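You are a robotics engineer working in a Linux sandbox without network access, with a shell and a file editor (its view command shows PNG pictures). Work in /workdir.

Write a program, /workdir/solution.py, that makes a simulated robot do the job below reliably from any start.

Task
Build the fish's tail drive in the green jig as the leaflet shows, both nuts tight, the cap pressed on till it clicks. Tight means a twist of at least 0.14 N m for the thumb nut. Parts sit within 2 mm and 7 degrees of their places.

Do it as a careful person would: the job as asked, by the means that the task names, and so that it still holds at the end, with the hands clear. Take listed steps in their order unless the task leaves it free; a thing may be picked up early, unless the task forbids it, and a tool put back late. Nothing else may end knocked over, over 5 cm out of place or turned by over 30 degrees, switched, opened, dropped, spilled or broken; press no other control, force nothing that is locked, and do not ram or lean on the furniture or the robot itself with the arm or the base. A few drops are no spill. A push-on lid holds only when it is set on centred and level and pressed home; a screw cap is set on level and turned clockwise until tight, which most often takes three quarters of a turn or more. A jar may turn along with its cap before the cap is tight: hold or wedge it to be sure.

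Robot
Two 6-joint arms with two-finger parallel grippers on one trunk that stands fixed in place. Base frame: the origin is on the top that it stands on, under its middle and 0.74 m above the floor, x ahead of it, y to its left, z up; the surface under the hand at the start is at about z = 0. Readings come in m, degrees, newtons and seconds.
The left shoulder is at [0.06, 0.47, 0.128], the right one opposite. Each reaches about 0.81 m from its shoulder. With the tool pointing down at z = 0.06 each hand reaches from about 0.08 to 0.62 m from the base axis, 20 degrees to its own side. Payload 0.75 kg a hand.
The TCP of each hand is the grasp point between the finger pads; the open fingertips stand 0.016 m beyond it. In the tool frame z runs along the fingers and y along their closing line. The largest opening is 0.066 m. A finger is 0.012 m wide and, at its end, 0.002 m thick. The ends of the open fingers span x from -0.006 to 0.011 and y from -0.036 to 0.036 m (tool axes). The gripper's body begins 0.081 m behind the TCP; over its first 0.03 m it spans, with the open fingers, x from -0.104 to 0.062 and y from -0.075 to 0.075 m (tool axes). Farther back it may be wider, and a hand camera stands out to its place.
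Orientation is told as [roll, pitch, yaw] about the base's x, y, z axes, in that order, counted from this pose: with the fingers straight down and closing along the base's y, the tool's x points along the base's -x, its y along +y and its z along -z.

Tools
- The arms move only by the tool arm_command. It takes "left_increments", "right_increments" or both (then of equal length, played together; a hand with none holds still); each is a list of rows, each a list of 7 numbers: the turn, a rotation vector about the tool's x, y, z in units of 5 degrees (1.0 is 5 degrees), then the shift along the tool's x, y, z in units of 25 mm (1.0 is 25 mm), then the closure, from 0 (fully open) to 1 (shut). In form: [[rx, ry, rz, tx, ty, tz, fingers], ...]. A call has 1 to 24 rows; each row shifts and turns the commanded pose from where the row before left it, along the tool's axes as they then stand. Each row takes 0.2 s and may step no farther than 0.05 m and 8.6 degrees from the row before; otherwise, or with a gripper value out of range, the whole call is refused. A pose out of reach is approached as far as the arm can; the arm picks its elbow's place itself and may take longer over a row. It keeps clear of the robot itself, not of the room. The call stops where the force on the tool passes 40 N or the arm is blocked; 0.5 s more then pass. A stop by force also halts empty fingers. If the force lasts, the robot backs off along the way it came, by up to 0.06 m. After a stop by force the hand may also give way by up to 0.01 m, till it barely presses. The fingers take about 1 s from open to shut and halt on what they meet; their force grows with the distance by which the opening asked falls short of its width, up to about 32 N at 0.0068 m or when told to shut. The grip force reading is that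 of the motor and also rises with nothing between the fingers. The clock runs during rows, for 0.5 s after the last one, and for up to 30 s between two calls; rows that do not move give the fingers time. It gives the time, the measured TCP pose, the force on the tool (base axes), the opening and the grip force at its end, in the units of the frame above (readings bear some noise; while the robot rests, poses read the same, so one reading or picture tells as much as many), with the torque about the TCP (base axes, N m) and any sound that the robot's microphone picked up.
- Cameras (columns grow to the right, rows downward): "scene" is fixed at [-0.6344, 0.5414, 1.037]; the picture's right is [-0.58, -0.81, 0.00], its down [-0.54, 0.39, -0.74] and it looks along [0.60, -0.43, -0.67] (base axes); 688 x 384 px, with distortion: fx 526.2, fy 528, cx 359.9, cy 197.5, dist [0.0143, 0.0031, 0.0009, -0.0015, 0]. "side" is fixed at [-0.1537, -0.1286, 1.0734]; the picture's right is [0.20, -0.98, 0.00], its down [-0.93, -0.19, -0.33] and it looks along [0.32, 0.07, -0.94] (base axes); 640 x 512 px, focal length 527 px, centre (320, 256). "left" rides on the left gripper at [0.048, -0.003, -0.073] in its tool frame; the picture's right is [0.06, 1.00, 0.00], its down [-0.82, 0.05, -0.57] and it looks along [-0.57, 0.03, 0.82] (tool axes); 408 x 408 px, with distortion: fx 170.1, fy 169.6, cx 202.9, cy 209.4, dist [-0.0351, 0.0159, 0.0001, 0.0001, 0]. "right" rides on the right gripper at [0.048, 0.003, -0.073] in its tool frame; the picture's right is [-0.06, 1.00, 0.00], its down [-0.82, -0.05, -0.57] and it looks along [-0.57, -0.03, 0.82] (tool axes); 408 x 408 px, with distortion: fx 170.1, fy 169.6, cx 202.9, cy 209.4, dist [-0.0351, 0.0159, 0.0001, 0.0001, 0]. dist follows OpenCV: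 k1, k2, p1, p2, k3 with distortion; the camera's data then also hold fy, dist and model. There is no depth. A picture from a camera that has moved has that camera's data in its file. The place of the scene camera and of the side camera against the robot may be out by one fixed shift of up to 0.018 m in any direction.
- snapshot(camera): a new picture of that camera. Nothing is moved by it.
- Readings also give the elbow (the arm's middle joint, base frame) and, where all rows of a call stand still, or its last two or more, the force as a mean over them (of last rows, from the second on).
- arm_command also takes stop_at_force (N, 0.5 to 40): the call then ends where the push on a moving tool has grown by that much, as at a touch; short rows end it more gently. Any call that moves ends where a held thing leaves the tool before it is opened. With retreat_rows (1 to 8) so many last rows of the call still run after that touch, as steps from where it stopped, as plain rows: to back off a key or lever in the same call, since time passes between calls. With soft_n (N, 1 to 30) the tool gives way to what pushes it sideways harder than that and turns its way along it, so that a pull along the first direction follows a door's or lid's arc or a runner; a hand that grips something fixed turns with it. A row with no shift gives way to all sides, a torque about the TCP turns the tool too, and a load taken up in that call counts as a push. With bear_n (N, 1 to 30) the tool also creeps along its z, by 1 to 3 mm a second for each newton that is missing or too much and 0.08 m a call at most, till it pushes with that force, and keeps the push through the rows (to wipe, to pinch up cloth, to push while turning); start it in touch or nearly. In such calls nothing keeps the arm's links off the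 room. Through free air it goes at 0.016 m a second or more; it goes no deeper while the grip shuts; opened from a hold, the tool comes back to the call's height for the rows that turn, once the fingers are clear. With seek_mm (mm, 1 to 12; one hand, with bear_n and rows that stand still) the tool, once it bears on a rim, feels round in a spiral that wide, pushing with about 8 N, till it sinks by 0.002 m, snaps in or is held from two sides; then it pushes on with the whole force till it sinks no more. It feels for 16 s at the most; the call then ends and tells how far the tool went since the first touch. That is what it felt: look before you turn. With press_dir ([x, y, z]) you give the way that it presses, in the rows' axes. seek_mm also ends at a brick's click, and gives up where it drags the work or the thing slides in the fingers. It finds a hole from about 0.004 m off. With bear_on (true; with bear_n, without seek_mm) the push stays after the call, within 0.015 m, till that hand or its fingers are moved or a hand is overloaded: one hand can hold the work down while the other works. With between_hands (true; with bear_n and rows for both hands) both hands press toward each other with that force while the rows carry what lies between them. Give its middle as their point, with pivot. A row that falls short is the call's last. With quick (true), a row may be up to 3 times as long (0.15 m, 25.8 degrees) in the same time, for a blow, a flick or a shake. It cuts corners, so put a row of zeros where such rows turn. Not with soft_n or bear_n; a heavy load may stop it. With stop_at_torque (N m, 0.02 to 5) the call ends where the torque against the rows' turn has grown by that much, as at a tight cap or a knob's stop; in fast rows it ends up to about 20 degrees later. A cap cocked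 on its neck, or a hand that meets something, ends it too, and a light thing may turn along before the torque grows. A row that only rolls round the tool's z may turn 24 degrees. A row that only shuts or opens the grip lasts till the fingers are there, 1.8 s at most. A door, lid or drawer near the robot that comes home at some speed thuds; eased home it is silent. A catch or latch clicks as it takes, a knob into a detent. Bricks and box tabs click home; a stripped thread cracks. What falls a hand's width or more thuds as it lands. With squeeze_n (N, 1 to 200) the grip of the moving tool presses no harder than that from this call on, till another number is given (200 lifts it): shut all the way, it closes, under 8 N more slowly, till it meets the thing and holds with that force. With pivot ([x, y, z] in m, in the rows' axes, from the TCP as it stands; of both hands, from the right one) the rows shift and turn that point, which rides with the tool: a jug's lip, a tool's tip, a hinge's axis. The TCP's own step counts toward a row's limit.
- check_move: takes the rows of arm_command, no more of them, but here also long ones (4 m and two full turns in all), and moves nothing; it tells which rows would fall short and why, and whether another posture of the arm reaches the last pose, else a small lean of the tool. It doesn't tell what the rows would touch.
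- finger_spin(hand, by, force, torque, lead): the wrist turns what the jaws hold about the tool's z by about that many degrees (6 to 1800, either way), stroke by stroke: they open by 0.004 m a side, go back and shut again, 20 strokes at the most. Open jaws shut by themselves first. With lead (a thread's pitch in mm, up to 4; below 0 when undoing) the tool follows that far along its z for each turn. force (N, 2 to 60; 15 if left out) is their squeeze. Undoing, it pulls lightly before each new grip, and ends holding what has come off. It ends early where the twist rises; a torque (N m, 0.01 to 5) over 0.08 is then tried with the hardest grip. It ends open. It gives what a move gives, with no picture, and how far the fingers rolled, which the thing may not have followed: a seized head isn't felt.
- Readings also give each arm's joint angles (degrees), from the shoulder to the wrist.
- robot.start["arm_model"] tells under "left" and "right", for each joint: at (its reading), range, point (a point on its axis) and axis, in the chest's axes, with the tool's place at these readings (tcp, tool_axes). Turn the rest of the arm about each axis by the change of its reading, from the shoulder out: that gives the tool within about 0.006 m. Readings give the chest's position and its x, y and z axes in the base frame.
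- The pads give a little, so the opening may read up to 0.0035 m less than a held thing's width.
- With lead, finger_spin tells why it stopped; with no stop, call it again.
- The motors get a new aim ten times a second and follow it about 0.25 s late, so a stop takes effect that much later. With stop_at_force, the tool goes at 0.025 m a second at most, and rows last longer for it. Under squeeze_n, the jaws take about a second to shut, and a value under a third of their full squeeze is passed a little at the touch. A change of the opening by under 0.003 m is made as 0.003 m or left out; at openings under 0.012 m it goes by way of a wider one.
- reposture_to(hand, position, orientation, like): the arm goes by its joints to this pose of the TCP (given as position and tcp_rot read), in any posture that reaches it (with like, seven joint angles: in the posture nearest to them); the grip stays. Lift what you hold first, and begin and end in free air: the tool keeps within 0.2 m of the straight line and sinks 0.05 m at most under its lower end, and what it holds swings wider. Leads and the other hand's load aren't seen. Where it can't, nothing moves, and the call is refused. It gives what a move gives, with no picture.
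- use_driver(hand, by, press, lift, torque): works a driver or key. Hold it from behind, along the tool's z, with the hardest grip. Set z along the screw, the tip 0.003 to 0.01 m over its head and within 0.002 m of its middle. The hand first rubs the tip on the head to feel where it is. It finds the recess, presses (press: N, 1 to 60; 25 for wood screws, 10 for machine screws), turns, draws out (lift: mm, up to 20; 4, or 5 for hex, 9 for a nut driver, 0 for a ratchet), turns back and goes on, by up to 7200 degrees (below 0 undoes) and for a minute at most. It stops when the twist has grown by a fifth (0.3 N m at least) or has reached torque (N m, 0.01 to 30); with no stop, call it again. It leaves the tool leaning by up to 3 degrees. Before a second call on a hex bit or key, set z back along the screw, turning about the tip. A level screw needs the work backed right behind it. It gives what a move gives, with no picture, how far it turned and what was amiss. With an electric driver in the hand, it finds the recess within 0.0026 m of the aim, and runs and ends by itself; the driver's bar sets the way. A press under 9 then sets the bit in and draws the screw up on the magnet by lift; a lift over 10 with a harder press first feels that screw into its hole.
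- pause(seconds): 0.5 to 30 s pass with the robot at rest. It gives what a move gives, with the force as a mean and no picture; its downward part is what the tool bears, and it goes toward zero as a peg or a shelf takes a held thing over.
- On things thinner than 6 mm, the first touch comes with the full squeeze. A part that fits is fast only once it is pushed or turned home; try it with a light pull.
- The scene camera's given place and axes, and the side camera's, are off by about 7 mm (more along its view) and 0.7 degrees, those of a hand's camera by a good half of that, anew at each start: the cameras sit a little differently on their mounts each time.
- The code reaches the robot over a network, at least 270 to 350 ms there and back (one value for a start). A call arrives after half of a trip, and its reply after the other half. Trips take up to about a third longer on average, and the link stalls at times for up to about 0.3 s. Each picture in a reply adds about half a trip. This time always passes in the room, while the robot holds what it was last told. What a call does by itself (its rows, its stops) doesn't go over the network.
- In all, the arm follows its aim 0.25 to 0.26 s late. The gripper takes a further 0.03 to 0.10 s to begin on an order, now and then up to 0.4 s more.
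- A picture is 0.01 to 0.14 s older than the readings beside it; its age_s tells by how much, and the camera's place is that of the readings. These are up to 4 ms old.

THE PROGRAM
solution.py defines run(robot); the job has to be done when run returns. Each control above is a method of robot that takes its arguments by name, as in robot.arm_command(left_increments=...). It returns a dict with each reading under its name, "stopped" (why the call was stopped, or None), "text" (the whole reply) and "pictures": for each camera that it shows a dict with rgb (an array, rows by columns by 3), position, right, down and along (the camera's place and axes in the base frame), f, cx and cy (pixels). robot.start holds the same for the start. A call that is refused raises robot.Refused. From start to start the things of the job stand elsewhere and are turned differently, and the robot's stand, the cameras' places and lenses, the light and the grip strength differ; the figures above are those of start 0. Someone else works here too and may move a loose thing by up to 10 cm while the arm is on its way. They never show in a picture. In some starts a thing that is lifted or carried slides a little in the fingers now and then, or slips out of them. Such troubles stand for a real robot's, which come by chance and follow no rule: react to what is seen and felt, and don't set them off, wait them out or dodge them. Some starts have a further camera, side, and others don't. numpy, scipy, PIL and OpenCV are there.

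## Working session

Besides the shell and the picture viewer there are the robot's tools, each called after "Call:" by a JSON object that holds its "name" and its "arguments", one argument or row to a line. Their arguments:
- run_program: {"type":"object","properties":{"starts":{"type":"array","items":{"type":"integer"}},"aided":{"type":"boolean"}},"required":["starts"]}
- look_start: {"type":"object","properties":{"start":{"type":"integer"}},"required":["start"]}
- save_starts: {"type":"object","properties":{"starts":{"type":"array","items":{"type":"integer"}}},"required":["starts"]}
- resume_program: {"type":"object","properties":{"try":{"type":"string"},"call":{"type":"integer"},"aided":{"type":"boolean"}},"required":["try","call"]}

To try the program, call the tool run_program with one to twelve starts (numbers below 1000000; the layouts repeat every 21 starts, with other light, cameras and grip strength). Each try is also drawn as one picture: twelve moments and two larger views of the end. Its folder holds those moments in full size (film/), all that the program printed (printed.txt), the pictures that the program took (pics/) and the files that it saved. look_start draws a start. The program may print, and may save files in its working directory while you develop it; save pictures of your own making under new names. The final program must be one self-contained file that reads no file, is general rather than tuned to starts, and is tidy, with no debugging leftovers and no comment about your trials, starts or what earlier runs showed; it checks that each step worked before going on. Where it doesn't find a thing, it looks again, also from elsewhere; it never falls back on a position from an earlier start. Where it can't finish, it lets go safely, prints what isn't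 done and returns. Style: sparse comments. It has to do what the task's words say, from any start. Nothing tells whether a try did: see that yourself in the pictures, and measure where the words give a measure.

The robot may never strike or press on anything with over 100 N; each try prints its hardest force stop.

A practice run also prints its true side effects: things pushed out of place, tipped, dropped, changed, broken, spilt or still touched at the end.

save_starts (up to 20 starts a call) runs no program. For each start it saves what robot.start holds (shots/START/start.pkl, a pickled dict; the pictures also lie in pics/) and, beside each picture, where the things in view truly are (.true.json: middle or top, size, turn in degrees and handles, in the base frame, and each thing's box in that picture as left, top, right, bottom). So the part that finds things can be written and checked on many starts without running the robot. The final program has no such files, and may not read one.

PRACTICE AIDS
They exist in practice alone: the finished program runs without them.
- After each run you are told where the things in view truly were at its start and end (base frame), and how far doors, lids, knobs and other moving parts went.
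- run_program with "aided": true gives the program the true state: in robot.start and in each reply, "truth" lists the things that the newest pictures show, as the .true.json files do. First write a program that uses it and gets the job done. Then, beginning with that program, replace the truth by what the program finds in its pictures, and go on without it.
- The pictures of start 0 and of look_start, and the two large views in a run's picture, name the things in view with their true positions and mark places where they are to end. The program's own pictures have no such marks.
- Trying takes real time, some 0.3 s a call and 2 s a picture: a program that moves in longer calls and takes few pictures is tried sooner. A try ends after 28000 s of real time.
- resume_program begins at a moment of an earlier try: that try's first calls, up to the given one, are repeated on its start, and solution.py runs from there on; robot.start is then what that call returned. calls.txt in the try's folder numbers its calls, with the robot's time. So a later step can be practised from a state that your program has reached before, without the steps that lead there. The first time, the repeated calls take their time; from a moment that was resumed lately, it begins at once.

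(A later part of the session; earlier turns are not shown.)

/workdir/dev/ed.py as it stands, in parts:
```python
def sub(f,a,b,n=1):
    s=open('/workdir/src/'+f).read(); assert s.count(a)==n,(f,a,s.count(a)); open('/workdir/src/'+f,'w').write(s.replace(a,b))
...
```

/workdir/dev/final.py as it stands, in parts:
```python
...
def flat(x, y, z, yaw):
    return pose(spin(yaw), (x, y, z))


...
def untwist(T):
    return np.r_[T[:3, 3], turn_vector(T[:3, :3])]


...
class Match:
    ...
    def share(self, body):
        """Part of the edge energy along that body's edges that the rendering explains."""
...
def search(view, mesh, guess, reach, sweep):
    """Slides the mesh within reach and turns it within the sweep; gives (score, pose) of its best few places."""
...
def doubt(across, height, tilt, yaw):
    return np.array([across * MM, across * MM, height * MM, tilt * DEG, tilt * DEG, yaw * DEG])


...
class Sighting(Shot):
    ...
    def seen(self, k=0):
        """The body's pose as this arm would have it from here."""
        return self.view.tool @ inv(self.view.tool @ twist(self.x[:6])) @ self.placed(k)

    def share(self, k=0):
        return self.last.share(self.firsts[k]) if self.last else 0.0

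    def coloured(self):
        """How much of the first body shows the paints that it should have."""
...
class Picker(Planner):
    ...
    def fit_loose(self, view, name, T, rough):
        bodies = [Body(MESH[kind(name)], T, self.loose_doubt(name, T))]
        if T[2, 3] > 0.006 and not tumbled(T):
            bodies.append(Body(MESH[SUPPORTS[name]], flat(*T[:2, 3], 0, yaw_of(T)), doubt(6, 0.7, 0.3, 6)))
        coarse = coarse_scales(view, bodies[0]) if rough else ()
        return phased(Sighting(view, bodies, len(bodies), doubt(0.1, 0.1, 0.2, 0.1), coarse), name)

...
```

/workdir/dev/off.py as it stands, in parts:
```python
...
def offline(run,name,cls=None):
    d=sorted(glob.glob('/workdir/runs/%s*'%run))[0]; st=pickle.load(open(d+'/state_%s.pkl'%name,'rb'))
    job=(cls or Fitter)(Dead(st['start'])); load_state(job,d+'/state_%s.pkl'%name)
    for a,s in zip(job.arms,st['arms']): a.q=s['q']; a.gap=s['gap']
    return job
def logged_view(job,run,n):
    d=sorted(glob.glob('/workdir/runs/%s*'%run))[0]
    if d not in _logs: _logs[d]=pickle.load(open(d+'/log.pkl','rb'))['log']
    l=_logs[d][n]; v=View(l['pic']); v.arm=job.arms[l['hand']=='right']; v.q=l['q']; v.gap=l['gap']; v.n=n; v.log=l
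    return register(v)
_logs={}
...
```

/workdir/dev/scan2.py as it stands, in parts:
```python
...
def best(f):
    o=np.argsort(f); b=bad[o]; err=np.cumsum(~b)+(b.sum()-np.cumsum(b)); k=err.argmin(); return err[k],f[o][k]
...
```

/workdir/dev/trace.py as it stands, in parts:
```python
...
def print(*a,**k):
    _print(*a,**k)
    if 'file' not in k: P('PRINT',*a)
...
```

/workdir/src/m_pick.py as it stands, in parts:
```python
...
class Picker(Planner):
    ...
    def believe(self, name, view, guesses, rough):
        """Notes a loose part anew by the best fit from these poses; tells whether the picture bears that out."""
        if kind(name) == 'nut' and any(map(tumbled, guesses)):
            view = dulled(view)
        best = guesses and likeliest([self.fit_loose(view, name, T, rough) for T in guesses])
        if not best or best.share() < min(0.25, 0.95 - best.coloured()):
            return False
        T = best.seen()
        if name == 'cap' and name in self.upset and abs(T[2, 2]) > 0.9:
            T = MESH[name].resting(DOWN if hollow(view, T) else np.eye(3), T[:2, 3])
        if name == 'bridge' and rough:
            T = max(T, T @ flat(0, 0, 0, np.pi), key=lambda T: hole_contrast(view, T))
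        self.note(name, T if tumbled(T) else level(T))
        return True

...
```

View /workdir/v/a.jpg

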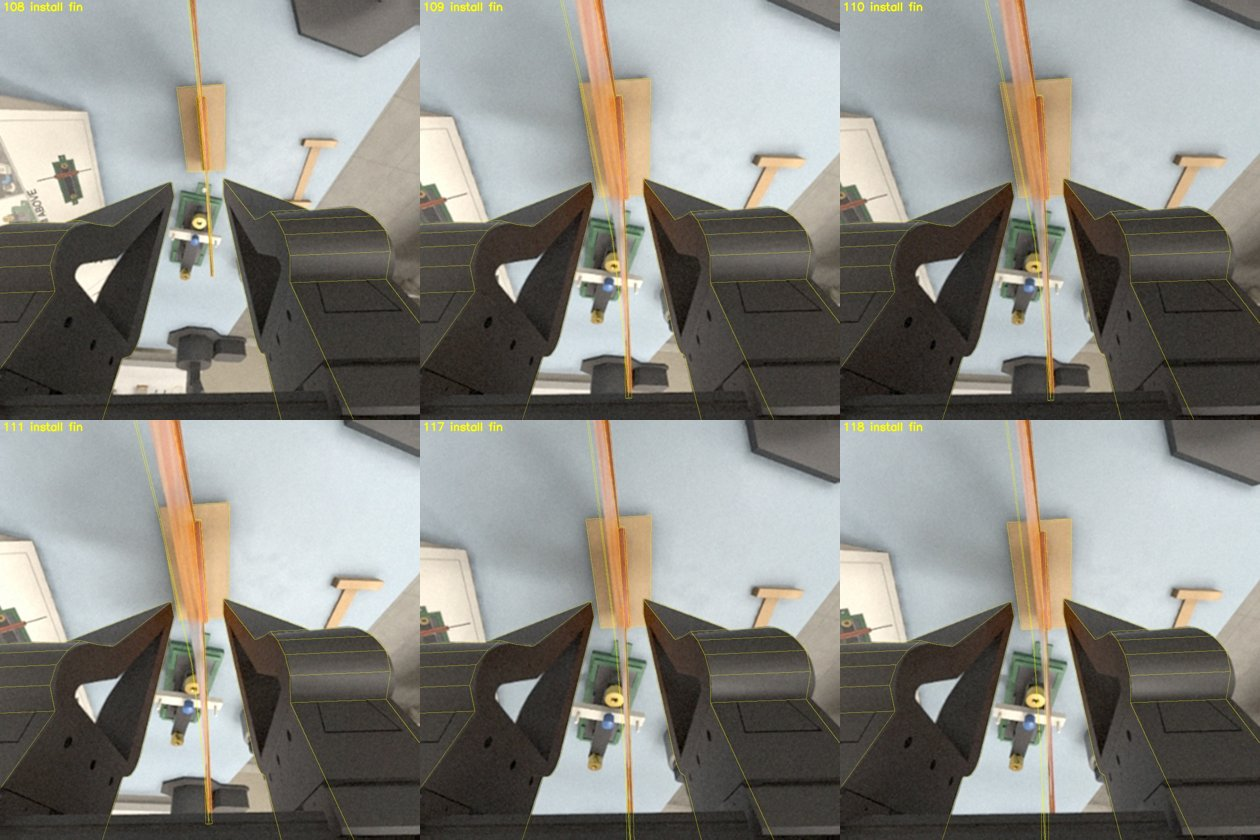

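```bash
cd /workdir; cat dev/off.py; grep -n "def doubt" -A8 dev/final.py; grep -n "def level" -A4 dev/final.py; grep -h "loose fin NOT" runs/07[4-9]*/trace.txt runs/080*/trace.txt; grep -l "loose fin NOT" runs/07[4-9]*/trace.txt runs/080*/trace.txt; cat dev/trace.py | head -120
```

```text
# offline job from a saved state
exec(open('/workdir/dev/harness.py').read())
class Dead:
    Refused=KeyError
    def __init__(s,start): s.start=start
    def check_move(s,**k): return {'text':''}
def offline(run,name,cls=None):
    d=sorted(glob.glob('/workdir/runs/%s*'%run))[0]; st=pickle.load(open(d+'/state_%s.pkl'%name,'rb'))
    job=(cls or Fitter)(Dead(st['start'])); load_state(job,d+'/state_%s.pkl'%name)
    for a,s in zip(job.arms,st['arms']): a.q=s['q']; a.gap=s['gap']
    return job
def logged_view(job,run,n):
    d=sorted(glob.glob('/workdir/runs/%s*'%run))[0]
    if d not in _logs: _logs[d]=pickle.load(open(d+'/log.pkl','rb'))['log']
    l=_logs[d][n]; v=View(l['pic']); v.arm=job.arms[l['hand']=='right']; v.q=l['q']; v.gap=l['gap']; v.n=n; v.log=l
    return register(v)
_logs={}
def saved_view(job,run,n,gap):
    import json
    from PIL import Image
    f=[f for f in glob.glob('/workdir/runs/%s*/pics/%03d_*.json'%(run,n)) if 'true' not in f][0]
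    p=json.load(open(f)); p['rgb']=np.array(Image.open(f[:-5]+'.png')); v=View(p); arm=v.arm=job.arms['right' in f.split('/')[-1]]
    fresh=Arm(job.rig,arm.hand); v.q=arm.chain.solve(v.given@inv(fresh.mount)); v.gap=gap; v.n=n
    return register(v)
1120:def doubt(across, height, tilt, yaw):
1121-    return np.array([across * MM, across * MM, height * MM, tilt * DEG, tilt * DEG, yaw * DEG])
1122-
1123-
1124-def carried(frame, sigma):
1125-    """Covariance, in a body's frame, of twists that have this spread in another frame."""
1126-    R, p = frame[:3, :3], frame[:3, 3]
1127-    M = np.block([[R, np.cross(p, R.T).T], [np.zeros((3, 3)), R]])
1128-    return M @ np.diag(np.square(sigma)) @ M.T
1630:def level_share(views, image_of, z):
1631-    """For each cell of a level, the mean of what the views show there."""
1632-    points = np.dstack([GRID, np.full(GRID.shape[:2], z)])
1633-    found, seen = 0, 0.25
1634-    for view in views:
--
2011:def level(T):
2012-    return flat(*T[:3, 3], yaw_of(T))
2013-
2014-
2015-def in_hand(name, grip, slide, depth=3 * MM):
[1016]  loose fin NOT SEEN pic 142 TRUTH [ 282. -386.] yaw 111 tilt 0 z [ 12. 177.]
[699]  loose fin NOT SEEN pic 100 TRUTH [ 282. -386.] yaw 111 tilt 0 z [ 12. 177.]
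[618]  loose fin NOT SEEN pic 83 TRUTH [ 277. -372.] yaw 104 tilt 0 z [ 12. 177.]
[675]  loose fin NOT SEEN pic 93 TRUTH [ 113. -264.] yaw 108 tilt 0 z [ 12. 177.]
[691]  loose fin NOT SEEN pic 92 TRUTH [ 114. -263.] yaw 108 tilt 1 z [ 12. 177.]
[818]  loose fin NOT SEEN pic 112 TRUTH [ 184. -243.] yaw 107 tilt 1 z [ 12. 177.]
runs/074_start308/trace.txt
runs/077_start329/trace.txt
runs/077_start332/trace.txt
runs/079_start401/trace.txt
runs/080_start401/trace.txt
# tracing wrappers for the build layer
exec(open('/workdir/dev/harness.py').read())
import functools,traceback,resource
TR=open('trace.txt','w')
def P(*a): print('[%d]'%CALLS[0],*a,file=TR,flush=True)
def truth_of(job,name,near):
    c=[t for t in (job.rig.robot.truth or []) if TRUE.get(t['name'],[0])[0]==kind(name)]
    if not c: return ''
    t=min(c,key=lambda t:norm(np.array(t['centre'][:2])-near[:2,3]))
    return 'TRUTH %s yaw %.0f tilt %.0f z %s'%(np.array(t['centre'][:2])*1e3,t['yaw']+TRUE[t['name']][1],t['tilt'],np.array(t['foot_top_z'])*1e3)
def pz(T): return '%s yaw %.1f tilt %.1f'%((T[:3,3]*1e3).round(1),(np.arctan2(T[1,2],T[0,2]) if tumbled(T) else yaw_of(T))/DEG,tilt_of(T)/DEG)
def r1(v): return np.round(v,1)
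def hook(cls,name,after=None,before=None):
    f=getattr(cls,name)
    def g(self,*a,**k):
        b=before(self,*a,**k) if before else None
        r=f(self,*a,**k)
        if after: after(self,r,b,*a,**k)
        return r
    setattr(cls,name,g)
BEL=[None]
_likeliest=likeliest
def likeliest(*a):
    BEL[0]=_likeliest(*a); return BEL[0]
def _loose(job,s,b,arm,name,reach):
    s=s and BEL[0]
    if s: draw(s); P(' loose',name,'pic',s.view.n,'share %.2f'%s.share(),'moved',r1(untwist(inv(b)@job.things[name])*U),pz(job.things[name]),truth_of(job,name,b))
    else: P(' loose',name,'NOT SEEN pic',len(LOG)-1,truth_of(job,name,b))
hook(Picker,'sight_loose',_loose,lambda job,arm,name,reach:job.things[name])
hook(Planner,'plan',lambda job,r,b,name:sys._getframe(2).f_code.co_name=='approach' and P('plan',name,'cost %.1f'%r[0],r[1] and r[1].hand,r[1] and 'yaw %.0f lean %.0f width %.0f'%(heading(r[2])/DEG,(np.pi-tilt_of(r[2]))/DEG,r[3]*1e3)))
def _pick(job,arm,b,name):
    s=HELD[0]; draw(s); P(' held',name,'pic',s.view.n,'share %.2f'%s.share(),'change',r1(s.x[7:14]*np.r_[U,1e3]),'gap %.1f'%(arm.gap*1e3),truth_of(job,name,arm.tool)); HELD[0]=None
hook(Picker,'pick',_pick)
HELD=[None]
def _slid(job,r,b,s):
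    if len(s.bodies)==1: HELD[0]=s
    if r is not None: P('   SLID',s.view.n,r1(untwist(shift(-PAD,0,.004-TIP)@r@inv(s.placed(0))@shift(PAD,0,TIP-.004))*U))
hook(Picker,'slid',_slid)
def _works(job,r,b,view,bodies,name,scales=()):
    arm=view.arm; s,seat=r
    if not bodies[0].held: return
    draw(s); P(' works',name,'pic',s.view.n,'shares',np.array([s.share(k) for k in range(len(s.bodies))]),'tool',r1(s.x[:6]*U),'first',r1(s.x[7:14]*np.r_[U,1e3]),'off',r1(untwist(inv(seat)@arm.tool@s.placed(0))*U))
hook(Builder,'sight_works',_works)
def _seated(job,r,b,view,name):
    s,off=r; draw(s); P(' seated',name,'pic',view.n,'shares',np.array([s.share(k) for k in range(len(s.bodies))]),'tool',r1(s.x[:6]*U),'col %.2f'%s.coloured(),'off',r1(untwist(off)*U),truth_of(job,name,job.seat(name)))
hook(Builder,'sight_seated',_seated)
LAST=[None]
def _offset(job,r,b,arm,seat):
    if LAST[0]!=CALLS[0]: P('   offset',r1(np.array(r)*1e3),'xy',r1(((arm.tool@arm.load[1])[:2,3]-seat[:2,3])*1e3),'F',arm.force)
    LAST[0]=CALLS[0]
hook(Builder,'offset',_offset)
hook(Builder,'wiggle',None,lambda job,*a:P('   WIGGLE'))
hook(Builder,'offer',lambda job,r,b,*a:r is None and P('   NOT ENTERED'),lambda job,arm,yaw,nudge,seek:P('  OFFER',nudge[:2]*1e3))
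hook(Builder,'lower',lambda job,r,b,*a:r or P('   NOT LOWERED'))
hook(Builder,'ease_down',None,lambda job,*a:P('  EASE DOWN'))
hook(Builder,'let_go',None,lambda job,arm:P('  LET GO swing %.1f'%(job.swing/DEG)))
hook(Picker,'put_down',None,lambda job,*a:P('  PUT BACK'))
hook(Planner,'berth',lambda job,r,b,arm:P('  BERTH',pz(r),'cpu %.0f'%(time.process_time()-b)),lambda job,arm:time.process_time())
hook(Picker,'make_room',lambda job,r,b,spot,cost:b is not None and norm(b-job.things['fin'])>1e-4 and P(' ROOM',pz(b),'->',pz(job.things['fin'])),lambda job,spot,cost:job.things.get('fin'))
hook(Picker,'shut',lambda job,r,b,arm,name,grip,width:arm.load or P('  SHUT FAILED gap %.1f'%(r*1e3)))
hook(Arm,'reaches',lambda arm,r,b,goal:r or P('  NO REACH'))
hook(Arm,'feel',lambda arm,r,b,**k:P('   SEEK went',r1((arm.tool-b)[:3,3]*1e3),'F',arm.force),lambda arm,**k:arm.tool)
hook(Arm,'sync',lambda arm,r,b:sys._getframe(2).f_code.co_name=='feel' and P('   sync moved',r1((arm.tool-b[0])[:3,3]*1e3),'F before',b[1]),lambda arm:(arm.tool,arm.force))
hook(Arm,'roll',lambda arm,r,b,angle,step,**k:P('   roll %.0f ->%.1f twist %.2f'%(angle/DEG,arm.q[5]*arm.chain.clockwise/DEG,arm.twist),'' if r else arm.rig.reply['stopped'][:60]) if angle>13*DEG or abs(arm.twist)>.075 else None)
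hook(Builder,'inspect',lambda job,r,b,arm,name,rise=0:P(' CHECK',name,r,truth_of(job,name,job.seat(name))))
hook(Picker,'examine',lambda job,r,b,name:P(' EXAMINED',name,BEL[0] and 'pic %d share %.2f'%(BEL[0].view.n,BEL[0].share()),pz(job.things[name]),truth_of(job,name,job.things[name]),'cpu %.0f'%(time.process_time()-b)),lambda job,name:(BEL.__setitem__(0,None),time.process_time())[1])
hook(Picker,'hunt',lambda job,r,b,arm,name:P(' HUNTED',name,pz(job.things[name]),truth_of(job,name,job.things[name])),lambda job,arm,name:P(' HUNT',name))
def _note(tag):
    def f(job,name=''): NOTE[0]=tag+' '+name; P('====',NOTE[0],'t=%.0f'%job.rig.robot.time,'cpu %.0f'%time.process_time(),'mem %.0f'%(resource.getrusage(0).ru_maxrss/1e3))
    return f
hook(Builder,'install',lambda job,r,b,name:save_state(job,name.replace(' ','')),_note('install'))
hook(Fitter,'tighten',lambda job,r,b,name:save_state(job,'tight'+name[-1]),_note('tighten'))
hook(Fitter,'press_cap',lambda job,r,b:save_state(job,'pressed'),_note('press'))
hook(Finder,'take_stock',lambda job,r,b:(save_state(job,'stock'),P('missing',[n for n in LOOSE if n not in job.things])))
_call=Rig.call; KNOWN={}
def call(self,control,**k):
    r=_call(self,control,**k)
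    if r.get('heard') or r['stopped']: P('   !!',r.get('heard') or '',(r['stopped'] or '')[:200])
    held=[kind(a.load[0]) for a in self.arms if a.load]
    for t in r.get('truth') or []:
        n=TRUE.get(t['name'],[t['name']])[0]; c=np.array(t['centre']); old=KNOWN.setdefault(n,[])
        if n in held: KNOWN[n]=[]; continue
        if len(old)>=1+(n=='nut') and min(norm(c-o) for o in old)>.0035:
            k=int(np.argmin([norm(c-o) for o in old])); P('   ?? MOVED',n,old[k]*1e3,c*1e3,'tilt',t['tilt']); old[k]=c
        elif all(norm(c-o)>.0035 for o in old): old.append(c)
    return r
Rig.call=call
_print=print
def print(*a,**k):
    _print(*a,**k)
    if 'file' not in k: P('PRINT',*a)
def guarded(job,f):
    try: f()
    except BaseException as e:
        P('END',traceback.format_exc()); _print('FAILED at',NOTE[0],repr(e)[:200])
    else: P('END ok'); _print('finished')
    finally: dump(job)
    job.leave()
def _beside(job,r,b,view,off):
    s=SIGHT[0]; draw(s); t=[t for t in job.rig.robot.truth or [] if t['name']=='tail fin']
    P(' beside pic',view.n,'shares',np.array([s.share(k) for k in range(len(s.bodies))]),'col %.2f'%s.coloured(),'tool',r1(s.x[:6]*U),'from',r1(untwist(off@flat(0,0,0,-np.pi*(off[0,0]<0)))*U),'to',r is not None and r1(untwist(r@flat(0,0,0,-np.pi*(off[0,0]<0)))*U),t and 'TRUE h %.0f tilt %.0f'%(t[0]['centre'][2]*1e3-137.3,t[0]['tilt']))
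hook(Builder,'sight_beside',_beside)
SIGHT=[None]
hook(Sighting,'__init__',lambda s,r,b,*a,**k:SIGHT.__setitem__(0,s))
```

```bash
cd /workdir; export OMP_NUM_THREADS=1 OPENBLAS_NUM_THREADS=1; cat > dev/w1.py <<'E'
exec(open('/workdir/dev/off.py').read())
import re
for run in ['074_start308','077_start329','077_start332','079_start401','080_start401','077_start330','077_start333','080_start337']:
    job=offline(run,'pressed'); prev=None
    for l in open('/workdir/runs/%s/trace.txt'%run):
        m=re.search(r'(loose|EXAMINED) fin (NOT SEEN )?pic (\d+)',l)
        if not m: continue
        n=int(m[3]); p=re.search(r'\[([^\]]*)\] yaw (\S+) tilt',l.split('TRUTH')[0])
        if p: prev=flat(*np.array(p[1].split(),float)*MM,float(p[2])*DEG)
        if m[1]=='EXAMINED': continue
        v=logged_view(job,run,n); out=[]
        for tilt in (0.3,1.5):
            job.loose_doubt=lambda name,T:doubt(8,1,tilt,8)
            s=job.fit_loose(v,'fin',prev,False); T=s.seen()
            out.append('sh %.2f col %.2f tw %s'%(s.share(),s.coloured(),np.round(untwist(inv(prev)@T)*U,1)))
        print(run,n,m[2] or '',*out,l.split('TRUTH')[1].split('tilt')[1][:3],sep=' | ',flush=True)
    _logs.clear()
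E
python dev/w1.py
```

```text
074_start308 | 141 |  | sh 0.67 col 0.67 tw [-4.6 -0.  -0.8  0.5  0.3  0.2] | sh 0.67 col 0.67 tw [-6.6 -0.  -0.8  0.5  2.4  0.1] |  0 
074_start308 | 142 | NOT SEEN  | sh 0.24 col 0.65 tw [-1.4 -1.1  0.  -0.5  0.2  0.3] | sh 0.24 col 0.65 tw [-1.9 -1.1  0.1 -0.5  0.6  0.3] |  0 
074_start308 | 146 |  | sh 0.73 col 0.54 tw [0.2 0.1 0.4 0.6 0.  0. ] | sh 0.74 col 0.54 tw [0.2 0.1 0.5 0.6 0.  0. ] |  0 
074_start308 | 147 |  | sh 0.42 col 0.46 tw [-0.3  1.3  0.8  0.7 -0.1 -0.2] | sh 0.43 col 0.47 tw [ 0.3  1.4  1.   0.8 -0.7 -0.2] |  0 
077_start329 | 99 |  | sh 0.75 col 0.65 tw [ 0.2 -0.1 -0.2  0.1  0.  -0.2] | sh 0.75 col 0.65 tw [ 0.1 -0.1 -0.2  0.   0.1 -0.2] |  0 
077_start329 | 100 | NOT SEEN  | sh 0.25 col 0.62 tw [ 0.3  0.  -0.   0.1  0.1 -0.5] | sh 0.25 col 0.62 tw [ 0.2 -0.   0.   0.1  0.4 -0.5] |  0 
077_start329 | 104 |  | sh 0.84 col 0.49 tw [ 0.2 -0.   0.4  0.2 -0.1 -0. ] | sh 0.84 col 0.49 tw [ 0.3  0.   0.5  0.2 -0.  -0. ] |  0 
077_start329 | 105 |  | sh 0.77 col 0.65 tw [ 0.  -0.  -0.7  0.5 -0.3 -0. ] | sh 0.79 col 0.65 tw [ 0.7  0.  -0.4  0.5 -1.6 -0.1] |  0 
077_start332 | 82 |  | sh 0.73 col 0.53 tw [ 0.5 -1.2  0.2 -0.4  0.1 -0.5] | sh 0.76 col 0.54 tw [ 0.3 -1.3  0.  -0.4  0.2 -0.5] |  0 
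077_start332 | 83 | NOT SEEN  | sh 0.06 col 0.66 tw [ 1.3 -0.6  0.1 -0.3  0.  -0.1] | sh 0.06 col 0.66 tw [ 1.3 -0.8  0.2 -0.4  0.1 -0.2] |  0 
077_start332 | 87 |  | sh 0.69 col 0.53 tw [-0.1  0.  -0.1 -0.1 -0.   0. ] | sh 0.69 col 0.53 tw [-0.   0.  -0.  -0.1 -0.1  0. ] |  0 
077_start332 | 88 |  | sh 0.69 col 0.69 tw [-0.   0.  -0.2 -0.  -0.2 -0. ] | sh 0.69 col 0.69 tw [-0.   0.  -0.2 -0.  -0.2 -0. ] |  0 
077_start332 | 89 |  | sh 0.52 col 0.57 tw [ 0.4 -0.1 -0.  -0.4  0.  -0.7] | sh 0.55 col 0.57 tw [ 0.7 -0.3  0.  -0.6 -0.3 -0.7] |  1 
077_start332 | 104 |  | sh 0.73 col 0.52 tw [-0.1 -1.1  1.1 -1.   0.1  0.3] | sh 0.74 col 0.52 tw [-0.3 -1.4  1.3 -1.1  0.3  0.3] |  1 
077_start332 | 105 |  | sh 0.36 col 0.62 tw [ 0.6  0.  -0.1 -0.1 -0.3 -0.1] | sh 0.36 col 0.60 tw [ 0.6 -0.  -0.3 -0.1 -1.  -0. ] |  1 
079_start401 | 73 |  | sh 0.76 col 0.61 tw [-0.1  0.   0.3 -0.3 -0.   0. ] | sh 0.76 col 0.61 tw [ 0.  -0.   0.3 -0.3 -0.1  0. ] |  0 
079_start401 | 74 |  | sh 0.46 col 0.71 tw [-0.  -0.  -0.9 -0.3  0.1 -0. ] | sh 0.46 col 0.70 tw [-0.1  0.  -0.7 -0.4  0.5 -0.1] |  0 
079_start401 | 75 |  | sh 0.44 col 0.73 tw [ 0.1  0.  -0.7 -0.3  0.3  0.1] | sh 0.44 col 0.73 tw [-0.1  0.  -0.5 -0.3  0.9 -0. ] |  0 
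079_start401 | 76 |  | sh 0.31 col 0.54 tw [ 0.4  0.2 -0.9 -0.2  0.1  0.2] | sh 0.32 col 0.55 tw [-0.3  0.2 -0.7 -0.3  1.   0.1] |  0 
079_start401 | 92 |  | sh 0.67 col 0.63 tw [ 0.1  0.  -0.2 -0.6 -0.  -0.1] | sh 0.68 col 0.63 tw [ 0.3 -0.1 -0.2 -0.6 -0.2 -0.1] |  0 
079_start401 | 93 | NOT SEEN  | sh 0.20 col 0.70 tw [-0.1  0.1 -0.  -0.4 -0.1 -0.1] | sh 0.21 col 0.71 tw [-0.4  0.1  0.3 -0.5  0.6 -0.2] |  0 
079_start401 | 97 |  | sh 0.68 col 0.60 tw [ 0.1  0.2 -0.3 -0.6 -0.   0.5] | sh 0.68 col 0.60 tw [ 0.1  0.2 -0.2 -0.6 -0.1  0.5] |  0 
079_start401 | 98 |  | sh 0.35 col 0.57 tw [-0.1 -0.  -0.1 -0.7 -0.  -0. ] | sh 0.36 col 0.57 tw [ 0.2 -0.1 -0.2 -0.8 -1.   0. ] |  0 
079_start401 | 99 |  | sh 0.33 col 0.56 tw [ 0.1  0.   0.3 -0.6 -0.2 -0. ] | sh 0.34 col 0.57 tw [ 0.7 -0.  -0.1 -0.6 -1.5  0.1] |  0 
079_start401 | 100 |  | sh 0.51 col 0.64 tw [-0.1  0.   0.2  0.3  0.1  0. ] | sh 0.50 col 0.64 tw [-0.2  0.   0.1  0.4  0.4 -0. ] |  1 
079_start401 | 109 |  | sh 0.56 col 0.57 tw [ 0.1  0.3  0.6 -0.5 -0.1  0.1] | sh 0.56 col 0.57 tw [-0.1  0.2  0.5 -0.5  0.2  0.1] |  1 
079_start401 | 110 |  | sh 0.33 col 0.70 tw [-0.1  0.1 -0.7 -0.5  0.1  0.1] | sh 0.34 col 0.70 tw [-0.7  0.1 -0.1 -0.5  1.2 -0. ] |  1 
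079_start401 | 111 |  | sh 0.29 col 0.68 tw [ 0.  -0.  -0.  -0.5  0.1  0. ] | sh 0.30 col 0.69 tw [-0.3 -0.1  0.4 -0.6  0.9 -0.1] |  1 
080_start401 | 74 |  | sh 0.75 col 0.61 tw [ 0.3  0.1  0.2 -0.3 -0.1  0. ] | sh 0.75 col 0.61 tw [ 0.6  0.   0.1 -0.3 -0.3  0. ] |  0 
080_start401 | 75 |  | sh 0.45 col 0.73 tw [ 0.2 -0.  -0.6 -0.5  0.3 -0. ] | sh 0.45 col 0.72 tw [-0.1 -0.  -0.3 -0.5  1.  -0.1] |  0 
080_start401 | 76 |  | sh 0.61 col 0.65 tw [ 0.7 -3.3  0.  -1.1 -0.1 -0.1] | sh 0.59 col 0.65 tw [ 0.1 -3.4  0.  -1.1  0.2 -0.1] |  1 
080_start401 | 91 |  | sh 0.64 col 0.62 tw [-0.   0.1  0.  -0.7 -0.1 -0.1] | sh 0.64 col 0.62 tw [ 0.3  0.1  0.  -0.7 -0.3 -0.1] |  1 
080_start401 | 92 | NOT SEEN  | sh 0.24 col 0.69 tw [-0.2  0.7 -0.5 -0.2  0.1 -0. ] | sh 0.24 col 0.70 tw [-0.8  0.6 -0.5 -0.2  0.9 -0.1] |  1 
080_start401 | 96 |  | sh 0.69 col 0.59 tw [ 0.2  0.  -0.4 -0.5 -0.1  0.5] | sh 0.69 col 0.59 tw [ 0.3 -0.  -0.4 -0.5 -0.3  0.5] |  1 
080_start401 | 97 |  | sh 0.38 col 0.55 tw [-0.2 -0.   0.1 -0.6 -0.4 -0. ] | sh 0.41 col 0.56 tw [ 0.8 -0.1 -0.1 -0.7 -2.5  0.2] |  1 
080_start401 | 98 |  | sh 0.35 col 0.56 tw [-0.1 -0.1 -0.4 -0.6 -0.2  0. ] | sh 0.36 col 0.56 tw [ 0.3 -0.2 -0.5 -0.7 -1.1  0.1] |  1 
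080_start401 | 99 |  | sh 0.53 col 0.67 tw [-0.  -0.1 -0.6  0.5 -0.   0.1] | sh 0.54 col 0.67 tw [ 0.1 -0.1 -0.5  0.6 -0.1  0. ] |  2 
080_start401 | 108 |  | sh 0.48 col 0.58 tw [-0.1  0.   0.2 -0.5  0.1 -0.5] | sh 0.52 col 0.59 tw [-0.3 -0.2  0.2 -0.8  0.1 -0.3] |  1 
080_start401 | 109 |  | sh 0.28 col 0.70 tw [ 0.  -0.  -0.2 -0.7  0.3  0. ] | sh 0.30 col 0.70 tw [-0.7 -0.1  0.3 -0.8  1.7 -0.1] |  1 
080_start401 | 110 |  | sh 0.27 col 0.69 tw [-0.   0.  -0.  -0.8  0.3  0. ] | sh 0.28 col 0.69 tw [-0.7  0.   0.4 -0.8  1.7 -0.1] |  1 
080_start401 | 111 |  | sh 0.25 col 0.65 tw [-0.3 -0.   0.1 -0.8  0.3 -0. ] | sh 0.27 col 0.65 tw [-0.6 -0.2  0.7 -0.9  1.5 -0.3] |  1 
080_start401 | 112 | NOT SEEN  | sh 0.23 col 0.68 tw [-0.1  0.6 -0.3 -0.5  0.1  0.1] | sh 0.26 col 0.69 tw [-1.2  0.5  0.4 -0.6  1.7 -0.1] |  1 
080_start401 | 116 |  | sh 0.51 col 0.56 tw [-0.3  0.3 -0.  -0.6  0.1 -0.3] | sh 0.55 col 0.57 tw [-0.6 -0.2 -0.2 -1.   0.5 -0.1] |  1 
080_start401 | 117 |  | sh 0.39 col 0.51 tw [-1.4 -0.1  0.5 -1.  -0.2  0. ] | sh 0.39 col 0.51 tw [-0.9 -0.1  0.1 -1.  -1.5  0.1] |  1 
080_start401 | 118 |  | sh 0.29 col 0.50 tw [-0.  -0.  -0.2 -0.4 -0.2  0. ] | sh 0.31 col 0.49 tw [ 0.8 -0.  -0.4 -0.4 -1.8  0.1] |  1 
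077_start330 | 109 |  | sh 0.05 col 0.23 tw [-0.5  2.3 -0.3  0.2 -0.  -1. ] | sh 0.05 col 0.23 tw [-0.4  2.5 -0.2  0.4 -0.  -1.1] |  88
077_start330 | 110 |  | sh 0.20 col 0.46 tw [-0.9  0.3 -0.3 -0.   0.3  0.3] | sh 0.20 col 0.46 tw [-3.4  1.4 -0.8  0.4  1.5  0.9] |  87
077_start330 | 111 |  | sh 0.12 col 0.51 tw [-1.   0.4 -0.1  0.1  0.   0.3] | sh 0.09 col 0.50 tw [-1.5  0.9 -0.1  0.9  0.5  0.4] |  87
077_start330 | 112 |  | sh 0.05 col 0.54 tw [-0.4 -0.3  0.4 -0.1  0.   0.4] | sh 0.08 col 0.56 tw [-0.8 -0.3  1.  -0.3  0.7  0.4] |  87
077_start333 | 105 |  | sh 0.73 col 0.64 tw [-0.  -0.   0.4  0.1  0.2 -0. ] | sh 0.73 col 0.64 tw [-0.2 -0.   0.4  0.1  0.3 -0. ] |  0 
077_start333 | 106 |  | sh 0.49 col 0.65 tw [ 0.4 -0.5 -1.3 -0.  -0.3  0.8] | sh 0.50 col 0.64 tw [ 1.2 -0.4 -1.7 -0.  -1.3  0.9] |  0 
077_start333 | 107 |  | sh 0.48 col 0.73 tw [-0.1 -0.4 -0.5 -0.2  0.2  0.2] | sh 0.48 col 0.73 tw [-0.2 -0.4 -0.4 -0.2  0.2  0.2] |  0 
080_start337 | 106 |  | sh 0.82 col 0.60 tw [-0.4  0.4  0.3  0.2  0.1  0.7] | sh 0.82 col 0.60 tw [-0.5  0.4  0.4  0.2  0.1  0.7] |  0 
080_start337 | 107 |  | sh 0.58 col 0.65 tw [ 0.2  0.  -0.8  0.2 -0.1 -0. ] | sh 0.57 col 0.65 tw [ 0.2  0.  -1.   0.2 -0.2  0. ] |  0 
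080_start337 | 108 |  | sh 0.59 col 0.71 tw [ 1.9 -0.  -1.4  0.1 -0.5 -0.1] | sh 0.59 col 0.70 tw [ 2.2 -0.  -1.6  0.2 -1.   0. ] |  0 
```

```bash
cd /workdir; export OMP_NUM_THREADS=1 OPENBLAS_NUM_THREADS=1; cat > /tmp/e.py <<'E'
exec(open('/workdir/dev/ed.py').read())
sub('m_pick.py',"""        if not best or best.share() < min(0.25, 0.95 - best.coloured()):
""","""        needed = 0.75 if name == 'fin' and not rough else 0.95
        if not best or best.share() < min(0.25, needed - best.coloured()):
""",1)
E
python /tmp/e.py; python dev/lint.py | tail -3; cat dev/stat.py; grep -h "slipped\|SLID" runs/07*/trace.txt | sed 's/^\[[0-9]*\]//' | cut -c1-50 | sed 's/SLID.*/SLID/' | sort | uniq -c
```

```text
unknown attrs {'astype', 'cost'}
never used []
long lines [] lines 2863
import sys,glob,re,collections
rows=collections.defaultdict(list)
for pat in sys.argv[1:]:
  for d in sorted(glob.glob('/workdir/runs/%s*'%pat)):
    try: L=open(d+'/trace.txt').read().split('\n')
    except: continue
    cur=None; s=''
    def flush():
        if cur: rows[cur].append(s)
    for l in L:
        m=re.search(r'==== (\w+) ?(.*?) t=',l)
        if m: flush(); cur=m.group(2) if m.group(1)=='install' else None; s=''
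        for k,c in (('OFFER','o'),('SEEK','S'),('WIGGLE','w'),('NOT ENTERED','x'),('NOT LOWERED','X'),('EASE','E'),('PUT BACK','P'),('HUNT ','H'),('SLID','~'),('PRINT','!'),('MOVED','?')):
            if k in l and not (c=='?' and s.endswith('?')): s+=c
    flush()
for k,v in rows.items(): print(k.ljust(8),' '.join(v))
     15     SLID
      1  PRINT the arm has slipped; trying again
```

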